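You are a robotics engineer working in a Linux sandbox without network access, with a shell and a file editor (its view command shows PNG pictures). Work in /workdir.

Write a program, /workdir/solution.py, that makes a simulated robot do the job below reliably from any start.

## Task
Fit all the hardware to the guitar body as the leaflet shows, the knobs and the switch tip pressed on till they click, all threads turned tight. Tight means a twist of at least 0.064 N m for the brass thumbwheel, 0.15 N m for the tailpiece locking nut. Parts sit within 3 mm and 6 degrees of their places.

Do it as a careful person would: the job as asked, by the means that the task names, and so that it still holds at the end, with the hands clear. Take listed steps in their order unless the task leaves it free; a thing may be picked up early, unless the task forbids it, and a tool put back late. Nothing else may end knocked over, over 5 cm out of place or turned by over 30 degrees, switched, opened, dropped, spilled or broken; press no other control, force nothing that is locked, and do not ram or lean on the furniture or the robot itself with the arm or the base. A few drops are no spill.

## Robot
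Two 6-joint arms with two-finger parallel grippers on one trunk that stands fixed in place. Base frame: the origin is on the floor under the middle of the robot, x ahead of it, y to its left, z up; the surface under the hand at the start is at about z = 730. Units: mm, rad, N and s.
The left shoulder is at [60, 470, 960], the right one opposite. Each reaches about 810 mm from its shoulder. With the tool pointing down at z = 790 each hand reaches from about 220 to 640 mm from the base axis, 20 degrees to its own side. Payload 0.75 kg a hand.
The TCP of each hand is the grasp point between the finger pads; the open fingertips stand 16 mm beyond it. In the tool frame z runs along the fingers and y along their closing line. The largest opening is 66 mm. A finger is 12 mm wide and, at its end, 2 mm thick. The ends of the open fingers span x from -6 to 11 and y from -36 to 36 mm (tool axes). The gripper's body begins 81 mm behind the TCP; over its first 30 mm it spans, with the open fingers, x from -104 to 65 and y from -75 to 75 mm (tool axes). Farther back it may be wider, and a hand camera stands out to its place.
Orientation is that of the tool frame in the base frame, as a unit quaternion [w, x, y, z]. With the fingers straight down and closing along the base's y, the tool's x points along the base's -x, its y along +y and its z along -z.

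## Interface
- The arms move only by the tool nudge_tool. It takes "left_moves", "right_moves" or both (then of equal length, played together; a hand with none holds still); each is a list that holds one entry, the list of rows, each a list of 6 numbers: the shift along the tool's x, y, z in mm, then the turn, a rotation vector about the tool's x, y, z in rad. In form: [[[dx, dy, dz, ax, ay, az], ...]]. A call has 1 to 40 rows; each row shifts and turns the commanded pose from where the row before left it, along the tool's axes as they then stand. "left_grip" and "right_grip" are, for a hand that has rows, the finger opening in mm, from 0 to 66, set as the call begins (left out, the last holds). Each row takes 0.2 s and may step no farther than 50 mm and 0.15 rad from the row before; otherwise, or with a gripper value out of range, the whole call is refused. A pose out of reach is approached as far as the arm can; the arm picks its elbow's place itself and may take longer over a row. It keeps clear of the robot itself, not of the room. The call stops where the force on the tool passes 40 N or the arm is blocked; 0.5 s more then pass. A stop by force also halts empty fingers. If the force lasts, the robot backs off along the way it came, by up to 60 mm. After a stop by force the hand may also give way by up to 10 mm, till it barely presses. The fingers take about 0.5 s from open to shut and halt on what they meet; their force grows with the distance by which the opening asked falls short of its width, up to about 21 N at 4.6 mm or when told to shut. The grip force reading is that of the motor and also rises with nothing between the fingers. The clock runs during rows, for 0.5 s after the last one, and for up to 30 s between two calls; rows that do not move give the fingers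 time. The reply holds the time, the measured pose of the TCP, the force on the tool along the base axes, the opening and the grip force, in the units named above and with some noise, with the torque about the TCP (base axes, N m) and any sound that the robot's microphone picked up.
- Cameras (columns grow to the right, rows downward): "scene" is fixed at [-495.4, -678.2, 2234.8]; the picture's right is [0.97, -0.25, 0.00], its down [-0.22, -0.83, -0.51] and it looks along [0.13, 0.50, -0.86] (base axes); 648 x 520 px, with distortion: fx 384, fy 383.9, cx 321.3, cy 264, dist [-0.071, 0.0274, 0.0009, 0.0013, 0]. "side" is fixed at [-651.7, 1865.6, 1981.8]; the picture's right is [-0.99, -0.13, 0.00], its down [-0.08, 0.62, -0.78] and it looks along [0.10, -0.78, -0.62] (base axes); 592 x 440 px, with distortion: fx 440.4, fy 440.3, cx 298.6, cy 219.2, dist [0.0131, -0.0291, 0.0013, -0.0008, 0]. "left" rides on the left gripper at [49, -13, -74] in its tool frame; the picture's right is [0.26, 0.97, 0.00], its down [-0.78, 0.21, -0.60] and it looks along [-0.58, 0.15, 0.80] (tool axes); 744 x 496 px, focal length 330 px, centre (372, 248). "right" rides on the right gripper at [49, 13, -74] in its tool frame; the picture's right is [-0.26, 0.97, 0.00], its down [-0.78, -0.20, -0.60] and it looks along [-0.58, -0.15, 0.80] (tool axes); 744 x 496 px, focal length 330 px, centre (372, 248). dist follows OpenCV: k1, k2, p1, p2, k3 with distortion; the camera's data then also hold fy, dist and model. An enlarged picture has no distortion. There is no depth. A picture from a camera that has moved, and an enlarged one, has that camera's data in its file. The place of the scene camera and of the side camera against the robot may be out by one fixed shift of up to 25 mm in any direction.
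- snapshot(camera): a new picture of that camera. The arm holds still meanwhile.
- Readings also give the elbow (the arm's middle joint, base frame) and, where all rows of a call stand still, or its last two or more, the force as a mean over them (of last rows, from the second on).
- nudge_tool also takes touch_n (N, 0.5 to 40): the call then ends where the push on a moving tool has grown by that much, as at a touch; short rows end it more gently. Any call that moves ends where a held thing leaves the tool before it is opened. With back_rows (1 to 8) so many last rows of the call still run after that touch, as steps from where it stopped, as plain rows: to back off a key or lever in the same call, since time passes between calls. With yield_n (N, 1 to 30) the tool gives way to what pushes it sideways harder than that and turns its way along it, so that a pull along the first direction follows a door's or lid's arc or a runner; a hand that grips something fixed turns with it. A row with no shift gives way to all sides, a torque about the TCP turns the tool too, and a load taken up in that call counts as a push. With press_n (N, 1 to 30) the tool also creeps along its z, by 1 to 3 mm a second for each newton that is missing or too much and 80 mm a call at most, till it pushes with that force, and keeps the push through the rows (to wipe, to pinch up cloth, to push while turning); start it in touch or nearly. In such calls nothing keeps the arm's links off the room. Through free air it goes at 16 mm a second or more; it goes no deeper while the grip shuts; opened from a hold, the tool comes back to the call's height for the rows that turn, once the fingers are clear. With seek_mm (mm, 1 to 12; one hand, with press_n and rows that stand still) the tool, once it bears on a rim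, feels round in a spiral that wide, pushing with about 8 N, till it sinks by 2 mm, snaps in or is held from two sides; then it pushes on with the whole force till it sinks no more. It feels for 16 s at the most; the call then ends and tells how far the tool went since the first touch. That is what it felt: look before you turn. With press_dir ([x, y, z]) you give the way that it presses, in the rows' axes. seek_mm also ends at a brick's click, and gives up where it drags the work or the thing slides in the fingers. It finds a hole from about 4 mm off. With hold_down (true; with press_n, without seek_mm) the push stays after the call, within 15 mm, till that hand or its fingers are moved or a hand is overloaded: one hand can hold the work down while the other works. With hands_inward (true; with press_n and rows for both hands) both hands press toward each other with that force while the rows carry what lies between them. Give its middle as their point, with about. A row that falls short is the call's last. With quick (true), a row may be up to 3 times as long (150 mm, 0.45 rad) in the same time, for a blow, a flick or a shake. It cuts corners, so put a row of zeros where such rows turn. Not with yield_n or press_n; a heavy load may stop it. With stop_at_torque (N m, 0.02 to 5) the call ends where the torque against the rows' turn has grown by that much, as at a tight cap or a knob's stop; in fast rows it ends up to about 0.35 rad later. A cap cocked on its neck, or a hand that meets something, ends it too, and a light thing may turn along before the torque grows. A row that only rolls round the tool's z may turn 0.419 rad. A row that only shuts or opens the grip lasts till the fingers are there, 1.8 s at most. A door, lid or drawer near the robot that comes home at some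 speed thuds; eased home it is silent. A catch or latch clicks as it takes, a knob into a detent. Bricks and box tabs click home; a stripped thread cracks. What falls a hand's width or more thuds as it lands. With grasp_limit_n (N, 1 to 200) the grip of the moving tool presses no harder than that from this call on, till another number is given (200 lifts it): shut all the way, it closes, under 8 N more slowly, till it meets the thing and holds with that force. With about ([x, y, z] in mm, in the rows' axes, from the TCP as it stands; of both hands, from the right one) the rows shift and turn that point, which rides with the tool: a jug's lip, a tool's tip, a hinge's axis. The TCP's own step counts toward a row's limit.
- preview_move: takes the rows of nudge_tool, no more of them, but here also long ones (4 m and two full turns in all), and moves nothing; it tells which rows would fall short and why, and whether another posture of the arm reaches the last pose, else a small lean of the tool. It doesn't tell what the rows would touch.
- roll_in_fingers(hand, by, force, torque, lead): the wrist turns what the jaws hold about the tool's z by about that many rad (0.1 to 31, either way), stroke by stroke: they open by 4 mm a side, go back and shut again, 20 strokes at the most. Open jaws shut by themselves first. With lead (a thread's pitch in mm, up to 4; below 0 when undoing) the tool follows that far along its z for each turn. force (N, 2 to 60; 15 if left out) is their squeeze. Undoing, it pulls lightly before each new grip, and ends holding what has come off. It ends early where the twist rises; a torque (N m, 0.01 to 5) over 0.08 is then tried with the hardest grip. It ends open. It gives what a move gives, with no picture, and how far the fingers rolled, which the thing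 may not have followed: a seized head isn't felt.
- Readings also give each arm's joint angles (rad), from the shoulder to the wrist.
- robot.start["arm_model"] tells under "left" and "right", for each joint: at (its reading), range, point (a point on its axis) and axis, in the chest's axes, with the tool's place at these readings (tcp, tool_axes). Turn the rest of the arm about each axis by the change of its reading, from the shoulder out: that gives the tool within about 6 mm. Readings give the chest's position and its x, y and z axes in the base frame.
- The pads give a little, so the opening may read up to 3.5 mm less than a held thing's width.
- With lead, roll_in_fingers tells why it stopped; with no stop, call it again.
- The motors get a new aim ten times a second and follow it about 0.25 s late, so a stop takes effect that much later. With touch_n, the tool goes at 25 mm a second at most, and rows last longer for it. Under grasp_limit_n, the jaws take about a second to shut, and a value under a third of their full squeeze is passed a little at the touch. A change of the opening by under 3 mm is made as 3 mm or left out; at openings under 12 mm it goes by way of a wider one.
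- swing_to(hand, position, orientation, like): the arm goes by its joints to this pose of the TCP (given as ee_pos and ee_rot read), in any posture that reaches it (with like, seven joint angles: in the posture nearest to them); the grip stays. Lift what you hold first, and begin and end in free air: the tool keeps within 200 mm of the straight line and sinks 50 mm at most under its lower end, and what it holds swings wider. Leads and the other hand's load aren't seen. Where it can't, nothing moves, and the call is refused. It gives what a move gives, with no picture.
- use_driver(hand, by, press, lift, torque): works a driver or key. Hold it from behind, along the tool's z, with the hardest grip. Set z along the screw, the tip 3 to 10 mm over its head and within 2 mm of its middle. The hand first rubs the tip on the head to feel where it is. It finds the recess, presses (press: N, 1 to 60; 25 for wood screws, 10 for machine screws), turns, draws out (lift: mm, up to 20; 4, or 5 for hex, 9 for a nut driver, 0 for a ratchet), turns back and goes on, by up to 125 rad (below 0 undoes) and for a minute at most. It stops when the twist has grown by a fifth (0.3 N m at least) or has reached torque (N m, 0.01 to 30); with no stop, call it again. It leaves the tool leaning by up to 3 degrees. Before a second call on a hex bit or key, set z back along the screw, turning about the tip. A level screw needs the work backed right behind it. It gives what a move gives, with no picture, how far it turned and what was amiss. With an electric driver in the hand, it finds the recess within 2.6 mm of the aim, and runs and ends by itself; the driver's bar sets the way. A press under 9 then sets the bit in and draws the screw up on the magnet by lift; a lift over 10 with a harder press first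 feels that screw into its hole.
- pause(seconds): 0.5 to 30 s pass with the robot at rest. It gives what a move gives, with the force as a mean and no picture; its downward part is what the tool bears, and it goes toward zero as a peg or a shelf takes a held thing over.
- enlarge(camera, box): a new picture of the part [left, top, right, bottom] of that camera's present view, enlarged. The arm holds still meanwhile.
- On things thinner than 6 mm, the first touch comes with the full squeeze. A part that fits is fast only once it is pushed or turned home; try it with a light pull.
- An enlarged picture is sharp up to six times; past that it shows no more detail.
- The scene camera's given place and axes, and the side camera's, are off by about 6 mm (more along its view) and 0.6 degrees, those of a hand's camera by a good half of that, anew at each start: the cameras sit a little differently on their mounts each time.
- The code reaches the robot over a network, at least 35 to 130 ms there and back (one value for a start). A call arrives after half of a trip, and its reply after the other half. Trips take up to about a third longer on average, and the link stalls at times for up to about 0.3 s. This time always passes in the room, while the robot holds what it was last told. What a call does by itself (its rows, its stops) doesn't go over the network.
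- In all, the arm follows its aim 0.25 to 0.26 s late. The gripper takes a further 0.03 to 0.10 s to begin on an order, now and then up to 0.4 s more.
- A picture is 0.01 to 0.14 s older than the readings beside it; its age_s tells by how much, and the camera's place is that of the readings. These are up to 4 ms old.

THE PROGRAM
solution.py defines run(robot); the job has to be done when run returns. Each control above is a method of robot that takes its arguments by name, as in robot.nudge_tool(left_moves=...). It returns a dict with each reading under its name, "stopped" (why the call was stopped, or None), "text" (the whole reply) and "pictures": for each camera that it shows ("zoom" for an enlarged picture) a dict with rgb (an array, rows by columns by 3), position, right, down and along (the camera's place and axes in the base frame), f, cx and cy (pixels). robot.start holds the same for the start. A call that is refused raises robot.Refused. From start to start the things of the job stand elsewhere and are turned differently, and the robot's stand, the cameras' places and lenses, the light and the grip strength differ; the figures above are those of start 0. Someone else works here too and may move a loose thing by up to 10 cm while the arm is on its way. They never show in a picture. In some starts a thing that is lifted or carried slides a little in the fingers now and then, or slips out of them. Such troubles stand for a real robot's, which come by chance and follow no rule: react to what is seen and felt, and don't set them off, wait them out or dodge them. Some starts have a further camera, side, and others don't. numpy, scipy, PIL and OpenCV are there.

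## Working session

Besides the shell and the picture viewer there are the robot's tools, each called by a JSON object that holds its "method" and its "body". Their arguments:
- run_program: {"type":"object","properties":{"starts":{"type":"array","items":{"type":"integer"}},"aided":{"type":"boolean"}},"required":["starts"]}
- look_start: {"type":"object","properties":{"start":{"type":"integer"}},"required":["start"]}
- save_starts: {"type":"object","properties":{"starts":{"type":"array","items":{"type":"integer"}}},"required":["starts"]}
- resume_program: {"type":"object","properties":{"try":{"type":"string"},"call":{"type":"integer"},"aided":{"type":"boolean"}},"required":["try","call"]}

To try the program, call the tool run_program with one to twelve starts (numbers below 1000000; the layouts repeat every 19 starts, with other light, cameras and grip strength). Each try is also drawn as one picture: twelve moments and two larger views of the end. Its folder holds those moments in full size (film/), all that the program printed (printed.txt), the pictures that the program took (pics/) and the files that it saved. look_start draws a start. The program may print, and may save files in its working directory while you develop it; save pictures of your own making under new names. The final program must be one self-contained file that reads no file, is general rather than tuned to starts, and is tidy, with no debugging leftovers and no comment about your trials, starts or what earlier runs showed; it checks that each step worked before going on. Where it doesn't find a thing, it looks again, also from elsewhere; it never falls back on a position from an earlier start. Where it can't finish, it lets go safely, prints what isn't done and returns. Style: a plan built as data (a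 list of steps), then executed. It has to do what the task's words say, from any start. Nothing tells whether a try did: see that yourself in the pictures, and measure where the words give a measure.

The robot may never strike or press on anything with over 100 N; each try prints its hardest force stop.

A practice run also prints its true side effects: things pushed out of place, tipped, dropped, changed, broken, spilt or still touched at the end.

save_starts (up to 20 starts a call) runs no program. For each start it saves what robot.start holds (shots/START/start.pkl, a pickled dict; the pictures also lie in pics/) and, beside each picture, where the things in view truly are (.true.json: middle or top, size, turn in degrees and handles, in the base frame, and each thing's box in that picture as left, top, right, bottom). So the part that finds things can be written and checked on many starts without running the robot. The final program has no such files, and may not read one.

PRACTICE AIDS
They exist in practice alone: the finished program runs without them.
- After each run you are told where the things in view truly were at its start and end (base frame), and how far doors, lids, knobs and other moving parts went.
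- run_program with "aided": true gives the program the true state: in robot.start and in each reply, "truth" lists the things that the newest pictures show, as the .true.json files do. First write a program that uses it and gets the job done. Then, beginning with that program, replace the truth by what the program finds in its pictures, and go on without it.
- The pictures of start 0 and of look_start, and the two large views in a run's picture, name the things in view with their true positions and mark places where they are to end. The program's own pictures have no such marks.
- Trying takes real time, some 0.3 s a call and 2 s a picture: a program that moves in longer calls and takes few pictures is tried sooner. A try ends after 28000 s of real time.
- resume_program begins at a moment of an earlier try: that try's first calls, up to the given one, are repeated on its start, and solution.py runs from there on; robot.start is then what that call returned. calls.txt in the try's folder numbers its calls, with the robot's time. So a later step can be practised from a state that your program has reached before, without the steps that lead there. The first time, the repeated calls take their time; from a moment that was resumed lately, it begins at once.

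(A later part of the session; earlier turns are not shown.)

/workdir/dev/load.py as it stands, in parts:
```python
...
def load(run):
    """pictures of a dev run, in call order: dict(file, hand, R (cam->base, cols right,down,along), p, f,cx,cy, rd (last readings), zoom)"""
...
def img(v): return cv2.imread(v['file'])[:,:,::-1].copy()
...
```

View /workdir/pics/m.png

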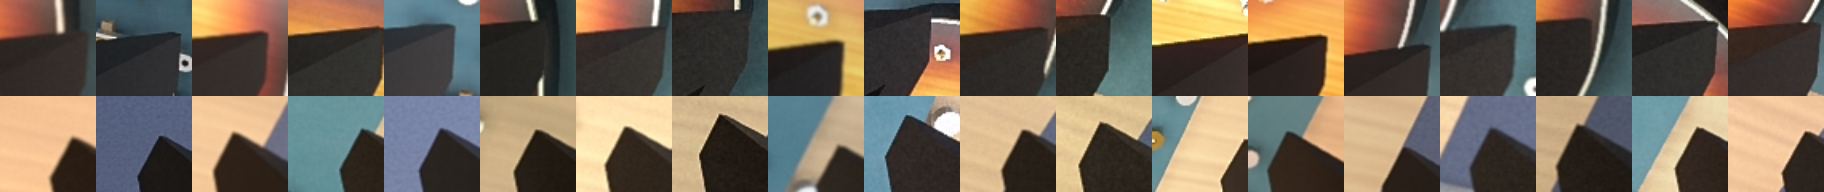

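```bash
mkdir -p /workdir/src; cd /workdir; cat > src/a_geometry.py <<'EOF'
from dataclasses import dataclass, field
from itertools import product

import cv2
import numpy as np
from scipy.interpolate import CubicSpline
from scipy.spatial.transform import Rotation

# ----------------------------------------------------------------------------
# Geometry. A pose is a 4 x 4 matrix; lengths are in mm, angles in rad.
# ----------------------------------------------------------------------------
EX, EY, EZ = np.eye(3)
DEG = np.pi / 180


def unit(v):
    v = np.asarray(v, float)
    return v / np.maximum(np.linalg.norm(v, axis=-1, keepdims=True), 1e-12)


def norm(v):
    return float(np.linalg.norm(v))


def cross(a, b):
    a, b = np.asarray(a), np.asarray(b)
    return np.stack([a[..., 1] * b[..., 2] - a[..., 2] * b[..., 1],
                     a[..., 2] * b[..., 0] - a[..., 0] * b[..., 2],
                     a[..., 0] * b[..., 1] - a[..., 1] * b[..., 0]], axis=-1)


def rot(vector):
    return cv2.Rodrigues(np.array(vector, float))[0]


def rotvec(R):
    skew = 0.5 * np.array([R[2, 1] - R[1, 2], R[0, 2] - R[2, 0], R[1, 0] - R[0, 1]])
    sine, cosine = norm(skew), 0.5 * (np.trace(R) - 1)
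    if cosine < -0.9:
        return Rotation.from_matrix(R).as_rotvec()
    return skew * (np.arctan2(sine, cosine) / sine if sine > 1e-9 else 1.0)


def pose(p=(0, 0, 0), R=None):
    T = np.eye(4)
    T[:3, 3] = p
    if R is not None:
        T[:3, :3] = R
    return T


def inverse(T):
    return pose(-T[:3, :3].T @ T[:3, 3], T[:3, :3].T)


def apply(T, points):
    return np.asarray(points, float) @ T[:3, :3].T + T[:3, 3]


def shifted(T, by):
    return pose(T[:3, 3] + by, T[:3, :3])


def turned(T, vector, about):
    R = rot(vector)
    return pose(about + R @ (T[:3, 3] - about), R @ T[:3, :3])


def gap(A, B):
    """The shift and the turn that lead from pose A to pose B."""
    return np.r_[B[:3, 3] - A[:3, 3], rotvec(B[:3, :3] @ A[:3, :3].T)]


def blend(A, B, share):
    step = gap(A, B) * share
    return pose(A[:3, 3] + step[:3], rot(step[3:]) @ A[:3, :3])


def turn_onto(a, b):
    """The least turn that lays direction a onto direction b."""
    axis = cross(a, b)
    if norm(axis) < 1e-9 and a @ b < 0:
        return np.pi * unit(cross(a, EX if abs(a[0]) < 0.9 else EY))
    return unit(axis) * np.arctan2(norm(axis), a @ b)


def angle(a, b):
    return float(np.arccos(np.clip(unit(a) @ unit(b), -1, 1)))


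def wrap(a, period=2 * np.pi):
    return (a + period / 2) % period - period / 2


def heading(a):
    return np.stack([np.cos(a), np.sin(a), np.zeros_like(a)], axis=-1)


EOF
cat > src/b_edges.py <<'EOF'
# ----------------------------------------------------------------------------
# Pictures, and fitting the edges of a known shape to them.
# ----------------------------------------------------------------------------
ANY = np.zeros(3)
LIGHT = np.array([0.58, 0.58, 0.58])
BLUE = np.array([-0.45, -0.25, 0.95])
TEAL = np.array([-1.0, 0.3, 0.5])


class View:
    """One picture, with the pose T of its camera and a mask of what is hidden."""

    def __init__(self, picture, T):
        self.rgb = np.ascontiguousarray(picture["rgb"])
        self.image = cv2.GaussianBlur(self.rgb.astype(np.float32), (0, 0), 0.7)
        self.f = picture["f"]
        self.centre = np.array([picture["cx"], picture["cy"]]) - 0.5
        self.T = T
        self.hidden = np.zeros(self.rgb.shape[:2], np.uint8)

    def project(self, points):
        c = (np.asarray(points, float) - self.T[:3, 3]) @ self.T[:3, :3]
        return self.f * c[..., :2] / np.maximum(c[..., 2:], 1.0) + self.centre

    def depth(self, points):
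        return (np.asarray(points, float) - self.T[:3, 3]) @ self.T[:3, 2]

    def ray(self, uv):
        d = (np.asarray(uv, float) - self.centre) / self.f
        return np.concatenate([d, np.ones_like(d[..., :1])], axis=-1) @ self.T[:3, :3].T

    def on_level(self, uv, z):
        ray = self.ray(uv)
        return self.T[:3, 3] + ray * (z - self.T[2, 3]) / np.minimum(ray[..., 2:], -1e-3)

    def sample(self, uv, image=None):
        uv = np.asarray(uv, np.float32)
        return cv2.remap(self.image if image is None else image, uv[..., 0], uv[..., 1],
                         cv2.INTER_LINEAR, borderMode=cv2.BORDER_REPLICATE)

    def sees(self, uv, mask=None, border=3):
        mask = self.hidden if mask is None else mask
        rows, cols = mask.shape
        u, v = np.round(np.clip(uv, -1e4, 1e4)).astype(int).T
        inside = (u >= border) & (v >= border) & (u < cols - border) & (v < rows - border)
        return inside & (mask[np.clip(v, 0, rows - 1), np.clip(u, 0, cols - 1)] == 0)

    def mask(self, solids, grow=0, base=None):
        """Marks the pixels that convex solids, given by their corners, cover."""
        mask = np.zeros_like(self.hidden) if base is None else base.copy()
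        for corners in solids:
            ahead = corners[self.depth(corners) > 5]
            if len(ahead) >= 3:
                hull = cv2.convexHull(np.clip(self.project(ahead), -2e4, 2e4).round().astype(np.int32))
                cv2.fillConvexPoly(mask, hull, 1)
                if grow:
                    cv2.polylines(mask, [hull], True, 1, 2 * int(grow))
        return mask


def edges(points, tangents, sides, colour=ANY, weight=1.0):
    """Edge samples, one a row. `sides` point to where the picture has more of `colour`."""
    points = np.asarray(points, float).reshape(-1, 3)
    columns = [np.broadcast_to(c, points.shape) for c in (points, tangents, sides, colour)]
    return np.hstack(columns + [np.full((len(points), 1), weight)])


def line(a, b, side, colour=ANY, step=2.0, weight=1.0, count=None):
    a, b = np.array(a, float), np.array(b, float)
    n = count or max(2, int(norm(b - a) / step))
    return edges(a + np.outer((np.arange(n) + 0.5) / n, b - a), unit(b - a), side, colour, weight)


def circle(centre, radius, colour=ANY, count=24, weight=1.0):
    out = heading((np.arange(count) + 0.5) * 2 * np.pi / count)
    return edges(np.array(centre) + radius * out, cross(EZ, out), -out, colour, weight)


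def flanks(centre, radius, low, high, eye, colour=ANY, count=6, weight=1.0):
    """The two lines along which an upright cylinder is seen against its background."""
    to_eye = eye[:2] - centre[:2]
    spread = np.arccos(min(radius / max(norm(to_eye), 1e-6), 1.0))
    found = []
    for sign in (1, -1):
        out = heading(np.arctan2(to_eye[1], to_eye[0]) + sign * spread)
        foot = np.r_[centre[:2], 0] + radius * out
        found.append(line(foot + low * EZ, foot + high * EZ, -out, colour, weight=weight, count=count))
    return np.vstack(found)


def moved(E, T):
    R = T[:3, :3].T
    return np.hstack([E[:, :3] @ R + T[:3, 3], E[:, 3:6] @ R, E[:, 6:9] @ R, E[:, 9:]])


def in_picture(view, E):
    """Where edge samples lie in a view, and their normals there."""
    uv = view.project(E[:, :3])
    along = unit(view.project(E[:, :3] + 0.1 * E[:, 3:6]) - uv)
    normal = np.c_[along[:, 1], -along[:, 0]]
    side = view.project(E[:, :3] + 0.1 * E[:, 6:9]) - uv
    return uv, normal * np.where((side * normal).sum(1) < 0, -1.0, 1.0)[:, None]


def strength(slope, colour):
    """How much a change of colour looks like the expected edge."""
    size = np.linalg.norm(slope, axis=-1)
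    signed = (slope * colour).sum(-1)
    return np.where(colour.any(-1), np.clip(1.5 * signed, 0, size), size)


def find_edges(view, E, reach, mask=None):
    """Searches across each sample. Gives which were seen, their pixels, normals, offsets, contrasts."""
    uv, normal = in_picture(view, E)
    index = np.flatnonzero(view.sees(uv, mask) & (view.depth(E[:, :3]) > 20))
    uv, normal = uv[index], normal[index]
    if not len(index):
        return index, uv, normal, np.zeros(0), np.zeros(0)
    half = int(np.ceil(reach)) + 2
    steps = np.arange(-half, half + 1.0)
    across = uv[:, None] + steps[None, :, None] * normal[:, None]
    along = np.c_[-normal[:, 1], normal[:, 0]][:, None]
    profile = sum(view.sample(across + k * along) for k in (-1.5, 0, 1.5)) / 3
    score = strength(profile[:, 2:] - profile[:, :-2], E[index, None, 9:12])
    peak = (score[:, 1:-1] >= score[:, 2:]) & (score[:, 1:-1] > score[:, :-2])
    clear = view.sees(across[:, 2:-2].reshape(-1, 2), mask).reshape(len(index), -1)
    merit = np.sqrt(score[:, 1:-1]) * peak * clear * np.exp(-0.5 * (steps[2:-2] / reach) ** 2)
    best = merit.argmax(1) + 1
    rows = np.arange(len(index))
    a, b, c = score[rows, best - 1], score[rows, best], score[rows, best + 1]
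    offset = steps[best + 1] + np.clip(0.5 * (a - c) / np.minimum(a - 2 * b + c, -1e-6), -0.5, 0.5)
    return index, uv, normal, offset, b * (merit[rows, best - 1] > 0)


@dataclass
class Fit:
    T: np.ndarray
    support: float      # share of the samples in view that lie on an edge
    count: int          # samples that lie on an edge
    seen: float         # share of all samples that are in view
    cov: np.ndarray     # of the shift of `about` and the turn


def fit_edges(views, shape, T, spread, reaches, masks=None, about=None, mean=None, noise=1.2):
    """Moves pose T till shape(eye) lies on the views' edges.

    `spread` is the prior about pose `mean`: six deviations, or an information matrix.
    `reaches` are the search distances in pixels of the rounds, coarse to fine."""
    masks = masks or [None] * len(views)
    mean = T if mean is None else mean
    local = np.zeros(3) if about is None else apply(inverse(T), about)
    prior = np.diag(np.array(spread, float) ** -2) if np.ndim(spread) == 1 else spread
    information, good, total, full = prior, 0, 0, 1
    for reach in reaches:
        found, total, full = [], 0, 0
        for view, mask in zip(views, masks):
            E = shape(apply(inverse(T), view.T[:3, 3]))
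            index, uv, normal, offset, contrast = find_edges(view, moved(E, T), reach, mask)
            trust = E[index, 12] * np.clip((contrast - 3) / 12, 0, 1)
            found.append((view, E[index, :3], uv + offset[:, None] * normal, normal, trust))
            total, full = total + len(index), full + len(E)
        for cutoff in (1.6 * reach, reach, max(0.7 * reach, 1.5)):
            centre = apply(T, local)
            information, good = prior.copy(), 0
            pull = prior @ np.r_[apply(mean, local) - centre, rotvec(mean[:3, :3] @ T[:3, :3].T)]
            for view, points, target, normal, trust in found:
                P = apply(T, points)
                uv = view.project(P)
                error = ((target - uv) * normal).sum(1)
                in_camera = np.c_[normal * view.f, -((uv - view.centre) * normal).sum(1)]
                push = in_camera @ view.T[:3, :3].T / np.maximum(view.depth(P), 1)[:, None]
                J = np.c_[push, cross(P - centre, push)]
                w = trust * np.clip(1 - (error / cutoff) ** 2, 0, 1) ** 2 / max(noise, 0.6 * reach) ** 2
                information += J.T @ (J * w[:, None])
                pull += J.T @ (w * error)
                good += int(((abs(error) < 1.3) & (trust > 0.2)).sum())
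            step = np.linalg.solve(information, pull)
            T = shifted(turned(T, step[3:], centre), step[:3])
    return Fit(T, good / max(total, 1), good, total / max(full, 1), np.linalg.inv(information))


def best_shift(view, E, reach, mask=None):
    """The shift in pixels that lays the samples best on edges, and how well they lie then."""
    uv, normal = in_picture(view, E)
    keep = view.sees(uv, mask)
    if keep.sum() < 6:
        return np.zeros(2), 0.0
    thin = max(1, int(keep.sum()) // 120)
    uv, normal, E = uv[keep][::thin], normal[keep][::thin], E[keep][::thin]
    stride = max(1.0, reach / 12)
    ticks = np.arange(-reach, reach + 0.1, stride)
    shifts = np.array(list(product(ticks, ticks)))
    at = uv[None] + shifts[:, None]
    slope = view.sample(at + stride * normal) - view.sample(at - stride * normal)
    score = np.minimum(strength(slope, E[None, :, 9:12]), 30) @ E[:, 12] / (30 * E[:, 12].sum())
    best = int((score * (1 - 0.15 * (shifts ** 2).sum(1) / reach ** 2)).argmax())
    return shifts[best], float(score[best])


EOF
cat > dev/lib.py <<'EOF'
import sys,glob,os
sys.path.insert(0,'/workdir/dev')
from load import *
for f in sorted(glob.glob('/workdir/src/*.py')): exec(compile(open(f).read(),f,'exec'))
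np.set_printoptions(precision=2,suppress=True,linewidth=200)
def mkview(v,T=None):
    return View(dict(rgb=img(v),f=v['f'],cx=v['cx'],cy=v['cy']),pose(v['p'],Rotation.from_matrix(v['R']).as_matrix()) if T is None else T)
def draw(view,E,im=None,col=(0,255,0),sc=1,mask=None):
    if im is None:
        im=view.rgb[:,:,::-1].copy()
        if sc!=1: im=cv2.resize(im,None,fx=sc,fy=sc,interpolation=cv2.INTER_CUBIC)
    uv=view.project(E[:,:3]);ok=view.sees(uv,mask)&(view.depth(E[:,:3])>20)
    for p in uv[ok]: cv2.circle(im,tuple(int(x) for x in ((p+0.5)*sc-0.5)*16),16,col,-1,cv2.LINE_AA,4)
    return im
def tile(ims,cols,out='/workdir/pics/m.png',w=None):
    if w: ims=[cv2.resize(i,(w,int(w*i.shape[0]/i.shape[1])),interpolation=cv2.INTER_AREA) for i in ims]
    H=max(i.shape[0] for i in ims);W=max(i.shape[1] for i in ims)
    ims=[cv2.copyMakeBorder(i,0,H-i.shape[0],0,W-i.shape[1],cv2.BORDER_CONSTANT) for i in ims]
    while len(ims)%cols: ims.append(ims[0]*0)
    cv2.imwrite(out,np.vstack([np.hstack(ims[i:i+cols]) for i in range(0,len(ims),cols)]))
EOF
cat > dev/finger.py <<'EOF'
from lib import *
from base0 import q2R
from scipy.optimize import least_squares
# nominal mounts: mean over starts
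M0={}
for h in('left','right'):
    Ps=[];Rs=[]
    for s in range(19):
        st=pickle.load(open(f'/workdir/shots/{s}/start.pkl','rb'));c=st['pictures'][h];m=st['arm_model'][h]
        R=np.array(m['tool_axes']).T;Rs.append(R.T@np.array([c['right'],c['down'],c['along']]).T);Ps.append(R.T@(c['position']-st[h+'_ee_pos']))
    M0[h]=pose(np.mean(Ps,0),Rotation.from_matrix(Rs).mean().as_matrix());print(h,np.mean(Ps,0),np.std(Ps,0),np.round(M0[h][:3,:3].T,4).tolist(),np.std([rotvec(r@M0[h][:3,:3].T) for r in Rs],0)*1000)
pickle.dump(M0,open('/workdir/dev/M0.pkl','wb'))
# clicks in left snapshots of 007_start11: (opening, finger sign, name, u, v)
C=[(66,-1,'A',248.5,146),(66,1,'A',473,202),(30,-1,'A',314.5,162),(30,1,'A',416.5,187),(14,-1,'A',342.5,169),(14,1,'A',390,181),
(66,-1,'B',247.5,178),(66,1,'B',459.5,228),(30,-1,'B',310,193),(30,1,'B',406,215.5),(14,1,'B',381,210),
(66,-1,'hole',217,195),(66,1,'hole',485.5,255),(30,-1,'hole',293,212),(30,1,'hole',422.5,242),(14,1,'hole',393.5,234),
(66,1,'knee',607,381),(30,1,'knee',503,364),(14,1,'knee',453,355),(30,-1,'knee',208,314),(66,-1,'knee',50,287),
(30,-1,'root',94,389),(30,1,'root',616,456),(14,-1,'root',207,402),(14,1,'root',545,447),
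(30,-1,'top',186,225),(14,-1,'top',273,242),(30,1,'top',560,302),(14,1,'top',500,291)]
v=View(dict(rgb=np.zeros((496,744,3),np.uint8),f=330.5,cx=372,cy=248),M0['left'])
for n in('A','B','hole','knee','root','top'):
    c=[x for x in C if x[2]==n]
    f=lambda p:np.concatenate([v.project([p[0],p[3]+s*(p[1]+w/2),p[2]])-(u,vv) for w,s,_,u,vv in c])
    r=least_squares(f,[0,0,0,0]);print(n,r.x,np.abs(r.fun).max())
def onplane(uv,y):
    d=v.ray(uv);return v.T[:3,3]+d*(y-v.T[1,3])/d[1]
print('far edge',onplane((62,495),-33),onplane((509,495),33))
EOF
python3 dev/finger.py
```

```text
left [ 48.68 -12.93 -73.53] [0.44 0.38 0.15] [[0.2563, 0.9666, -0.0], [-0.7758, 0.2057, -0.5965], [-0.5766, 0.1529, 0.8026]] [0.62 1.01 0.8 ]
right [ 48.65  12.93 -73.77] [0.31 0.28 0.2 ] [[-0.2556, 0.9668, 0.0], [-0.7759, -0.2051, -0.5966], [-0.5768, -0.1525, 0.8025]] [0.61 1.   0.81]
A [ 9.94  0.02 14.57 -4.08] 0.6419668093047903
B [ 0.12 -0.05 14.56 -3.98] 0.6068013208590344
hole [ 3.6   1.92 -3.13 -4.05] 1.0493267957453725
knee [ 12.32   5.88 -44.64  -4.14] 0.7231296065631341
root [ 20.81   8.01 -59.93  -4.03] 1.4009013675655524
top [ 27.47   5.49 -46.77  -5.15] 1.7472271066094436
far edge [  1.8  -33.   -61.59] [-19.39  33.   -50.47]
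```

```bash
cd /workdir; cat > dev/finger2.py <<'EOF'
from lib import *
from scipy.optimize import least_squares
M0=pickle.load(open('/workdir/dev/M0.pkl','rb'))
def fing(w,d):
    a,sl,t,dx,dy,o=d;out=[]
    for s in(1,-1):
        y=s*(w/2+o)
        out+=[line((a-1,y,16),(-a+1,y,16),(0,-s,0.3),LIGHT,count=10),
              line((-a-sl*2,y,14),(-a-sl*50,y,-34),(0,-s,0),LIGHT,count=30),
              line((a+dx*3,y+s*(t+dy*3),13),(a+dx*32,y+s*(t+dy*32),-16),(1,0,1),LIGHT,count=20)]
    return np.vstack(out)
d=np.array([4.9,0.25,1.0,0.25,0.35,0])
G=[]
for run in('007_start11','007_start15'):
    V,L=load(run)
    for h,gs in(('left',(9,10,11,12)),('right',(23,24,25,26))):
        vs=[(mkview(v,M0[h].copy()),v['rd'][h+'_gripper_width']) for v in V if v['g'] in gs]
        tipE=lambda w:np.vstack([fing(w,d)[:14],fing(w,d)[40:46],fing(w,d)[60:74],fing(w,d)[100:106]])
        v,w=vs[0];T=np.eye(4)
        sh,sc=best_shift(v,tipE(w),30);T=shifted(T,v.T[:3,:3]@np.r_[sh,0]*100/v.f)
        T=fit_edges([v],lambda e:tipE(w),T,[4,4,4,.003,.003,.003],(8,4,2)).T
        print(run,h,sh,sc,T[:3,3]);G.append([h,vs,np.r_[T[:3,3],0,0,0,0,0]])
x=np.r_[d,np.concatenate([g[2] for g in G])]
for reach in(25,12,6,3,2,2):
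    obs=[]
    for k,(h,vs,_) in enumerate(G):
        g=x[6+8*k:14+8*k];T=pose(g[:3],rot(g[3:6]))
        for v,w in vs:
            E=moved(fing(w,x[:6]),T);i,uv,n,o,c=find_edges(v,E,reach);ok=c>8
            obs.append((k,v,w,i[ok],(uv+o[:,None]*n)[ok],n[ok]))
    def f(x):
        r=[]
        for k,v,w,i,t,n in obs:
            g=x[6+8*k:14+8*k];T=pose(g[:3],rot(g[3:6]))
            r.append(((v.project(apply(T,fing(w,x[:6])[i,:3]))-t)*n).sum(1)-g[6+(v.f>400)])
        return np.r_[np.concatenate(r),np.concatenate([x[9+8*k:12+8*k]/0.006*0.3 for k in range(4)])]
    r=least_squares(f,x,loss='cauchy',f_scale=max(0.3,reach/6),max_nfev=15,x_scale='jac');x=r.x
    print(reach,np.round(x[:6],3).tolist(),np.median(abs(r.fun)))
for k in range(4): print(x[6+8*k:9+8*k],np.degrees(x[9+8*k:12+8*k]),x[12+8*k:14+8*k])
ims=[]
for j in(0,1,6,7):
    v,w=G[0][1][j];g=x[6:14];ims.append(draw(v,moved(fing(w,x[:6]),pose(g[:3],rot(g[3:6])))))
tile(ims,2,w=600)
d=x[:6];A=[]
for s in range(19):
    st=pickle.load(open(f'/workdir/shots/{s}/start.pkl','rb'))
    for h in('left','right'):
        v=View(st['pictures'][h],M0[h]);E=fing(66,d)
        sh,sc=best_shift(v,E,30);T=pose(v.T[:3,:3]@np.r_[sh,0]*100/v.f)
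        F=fit_edges([v],lambda e:E,T,[5,5,5,.006,.006,.006],(10,5,3,2,2));A.append(np.r_[F.T[:3,3],np.degrees(rotvec(F.T[:3,:3])),F.support])
A=np.array(A);print(A.mean(0),A.std(0),A[:,6].min());print(np.linalg.norm(A[:,:3],axis=1))
EOF
cd dev; python3 finger2.py
```

```text
007_start11 left [ -5.  -17.5] 0.6611594937841098 [ 5.05 -4.23 -0.98]
007_start11 right [  0.  -12.5] 0.9309488370100657 [3.32 1.22 1.15]
007_start15 left [  0.  -12.5] 1.0 [ 3.05 -1.21  1.59]
007_start15 right [ 0.  -7.5] 0.6861537094126146 [ 0.74 -1.39  6.03]
25 [2.232, 0.454, -6.683, 0.042, 0.388, 6.547] 0.7888326251851794
12 [1.036, 0.401, -9.42, 0.009, 0.284, 7.307] 4.889978549265178
6 [0.397, 0.362, -3.425, 0.373, 0.879, 7.567] 4.171634279695562
3 [0.397, 0.362, -3.425, 0.373, 0.879, 7.567] 3.4789353884472325
2 [0.397, 0.201, -3.425, 0.373, 0.879, 7.567] 2.389569949327429
2 [0.397, 0.201, -3.425, 0.373, 0.879, 7.567] 2.853674582773813
[ 4.57 -4.72 -4.87] [ -0.91 -20.57  -0.17] [-5.19  3.45]
[ 2.09  1.68 -3.6 ] [  2.05 -12.71  -1.56] [-3.31 -9.16]
[ 4.07 -2.05 -5.8 ] [ -0.29 -20.42   0.2 ] [-1.89 -3.41]
[ 0.78 -1.51  2.52] [  1.44 -18.77  -0.17] [-2.72 -2.51]
[-1.48 -0.35 -2.28  0.08 -0.01 -0.02  0.39] [3.42 5.62 2.75 0.67 0.21 0.24 0.14] 0.16666666666666666
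[ 6.17  5.36  8.89  3.72  6.89 11.19 10.69  4.92  6.64  8.69  8.13  6.61  8.48  6.76  4.22  7.74  4.75  8.66  7.76  2.93  8.82 10.03  7.31  7.34  3.2   8.    8.47  8.69  6.03  7.03  7.71 10.53  4.42
  9.58  7.78  8.69 10.69  5.53]
```

View /workdir/pics/m.png

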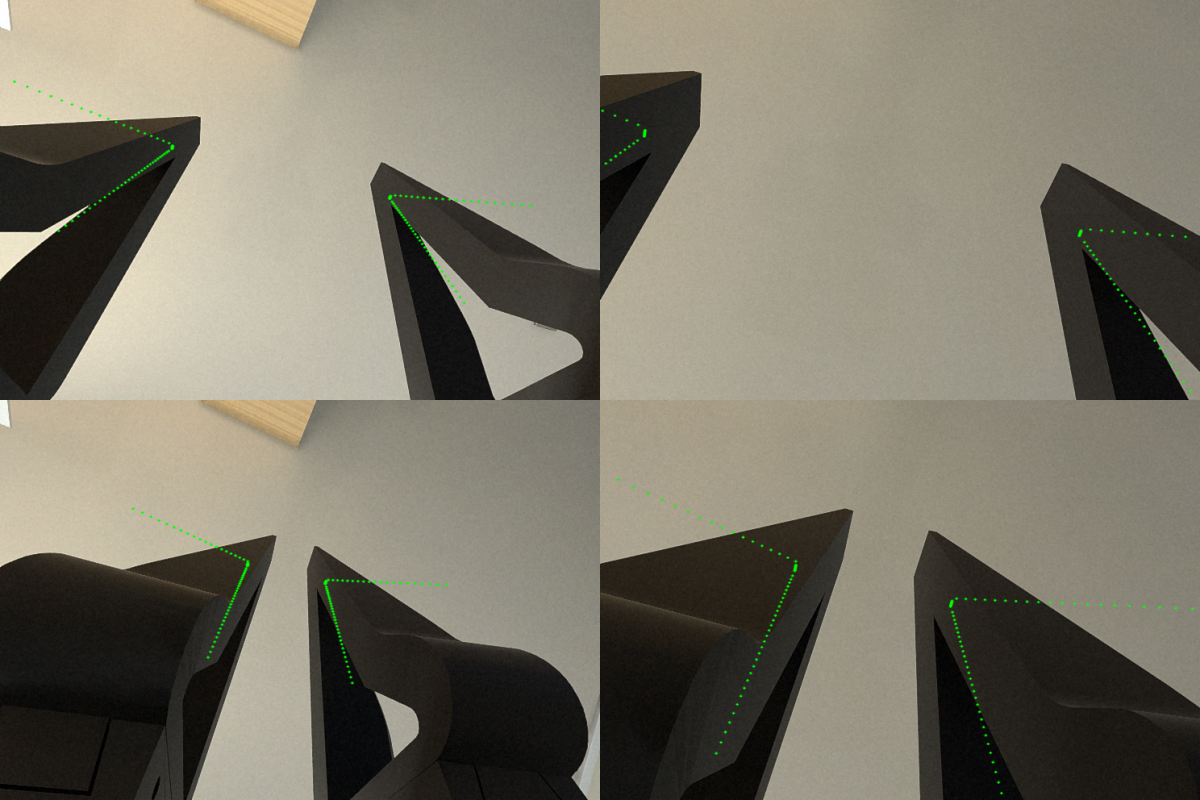

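```bash
cd /workdir/dev; python3 - <<'EOF'
from lib import *
M0=pickle.load(open('/workdir/dev/M0.pkl','rb'))
v=View(dict(rgb=np.zeros((496,744,3),np.uint8),f=330.5,cx=372,cy=248),shifted(M0['left'],-np.array([5.03,-4.03,-1.43])))
def tri(ls):
    A=[];b=[]
    for w,s,a,c in ls:
        n=unit(cross(v.ray(a),v.ray(c)));o=v.T[:3,3]*[1,s,1]-[0,w/2,0];n=n*[1,s,1];A.append(n);b.append(n@o)
    A=np.array(A);b=np.array(b)
    for z in(16,-14): print(z,np.linalg.lstsq(A[:,:2],b-A[:,2]*z,rcond=None)[:2])
tri([(66,-1,(243,144.5),(0,157)),(66,1,(477,203),(690,322)),(30,-1,(310,161),(90,196)),(30,1,(420,188),(610,307)),(14,-1,(339,168),(160,207)),(14,1,(394,182),(560,292))])
tri([(66,-1,(247.5,178),(75,478)),(66,1,(459.5,228),(509,495)),(30,-1,(310,193),(184,495)),(30,1,(406,215.5),(428,495)),(14,1,(381,210),(389,495))])
EOF
```

```text
16 (array([4.71, 1.75]), array([0.03]))
-14 (array([10.4 , 16.21]), array([0.05]))
16 (array([-4.78, -0.09]), array([0.01]))
-14 (array([-16.25,   3.27]), array([0.01]))
```

```bash
cd /workdir/dev; python3 - <<'EOF'
s=open('finger2.py').read()
s=s.replace("a,sl,t,dx,dy,o=d;","a,sl,t,dx,dy,fy=d;o=0;")
s=s.replace("line((-a-sl*2,y,14),(-a-sl*50,y,-34)","line((-a-sl*2,y+s*fy*2,14),(-a-sl*50,y+s*fy*50,-34)")
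s=s.replace("d=np.array([4.9,0.25,1.0,0.25,0.35,0])","d=np.array([4.85,0.382,1.75,0.19,0.482,0.112])")
s=s.replace("tipE=lambda w:np.vstack([fing(w,d)[:14],fing(w,d)[40:46],fing(w,d)[60:74],fing(w,d)[100:106]])","tipE=lambda w:fing(w,d)")
s=s.replace("(8,4,2)","(15,8,4,2)").replace("(25,12,6,3,2,2)","(6,3,2,2)").replace("(10,5,3,2,2)","(16,10,5,3,2,2)").replace("(1,0,1),LIGHT","(1,0,0.3),LIGHT")
open('finger2.py','w').write(s)
EOF
python3 finger2.py
```

```text
007_start11 left [-10.  -22.5] 0.6236249919480747 [ 4.93 -4.06 -0.64]
007_start11 right [  0. -15.] 0.9277024776538214 [3.15 1.05 1.52]
007_start15 left [  0. -15.] 0.9984375153647529 [ 2.83 -1.07  1.86]
007_start15 right [  2.5 -12.5] 0.7915563763168123 [ 0.56 -1.53  6.33]
6 [4.881, 0.364, 1.957, 0.198, 0.44, 0.1] 0.10164227306617736
3 [4.882, 0.366, 1.928, 0.197, 0.443, 0.101] 0.09217152037424961
2 [4.883, 0.366, 1.923, 0.196, 0.443, 0.101] 0.08902588045358814
2 [4.883, 0.366, 1.923, 0.196, 0.443, 0.101] 0.08941002403639031
[ 4.99 -4.12 -1.1 ] [ 0.17 -0.41  0.14] [-0.2  -0.73]
[3.23 1.09 1.05] [-0.09 -0.33 -0.37] [-0.16 -0.65]
[ 2.86 -1.14  1.7 ] [ 0.03 -0.05  0.08] [ 0.   -0.49]
[ 0.57 -1.43  6.2 ] [-0.   -0.36  0.  ] [-0.02 -0.46]
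[ 2.91  0.05  0.7  -0.04 -0.1  -0.01  0.96] [2.15 2.   2.8  0.15 0.12 0.22 0.13] 0.38333333333333336
[4.83 8.53 2.96 5.19 4.27 5.9  5.15 8.61 4.52 2.64 5.49 4.19 6.22 4.63 6.79 2.42 6.17 1.57 6.68 2.11 3.8  1.66 6.51 3.63 7.69 3.   5.59 1.73 1.55 4.87 3.6  6.46 5.73 3.81 4.66 3.65 5.92 5.63]
```

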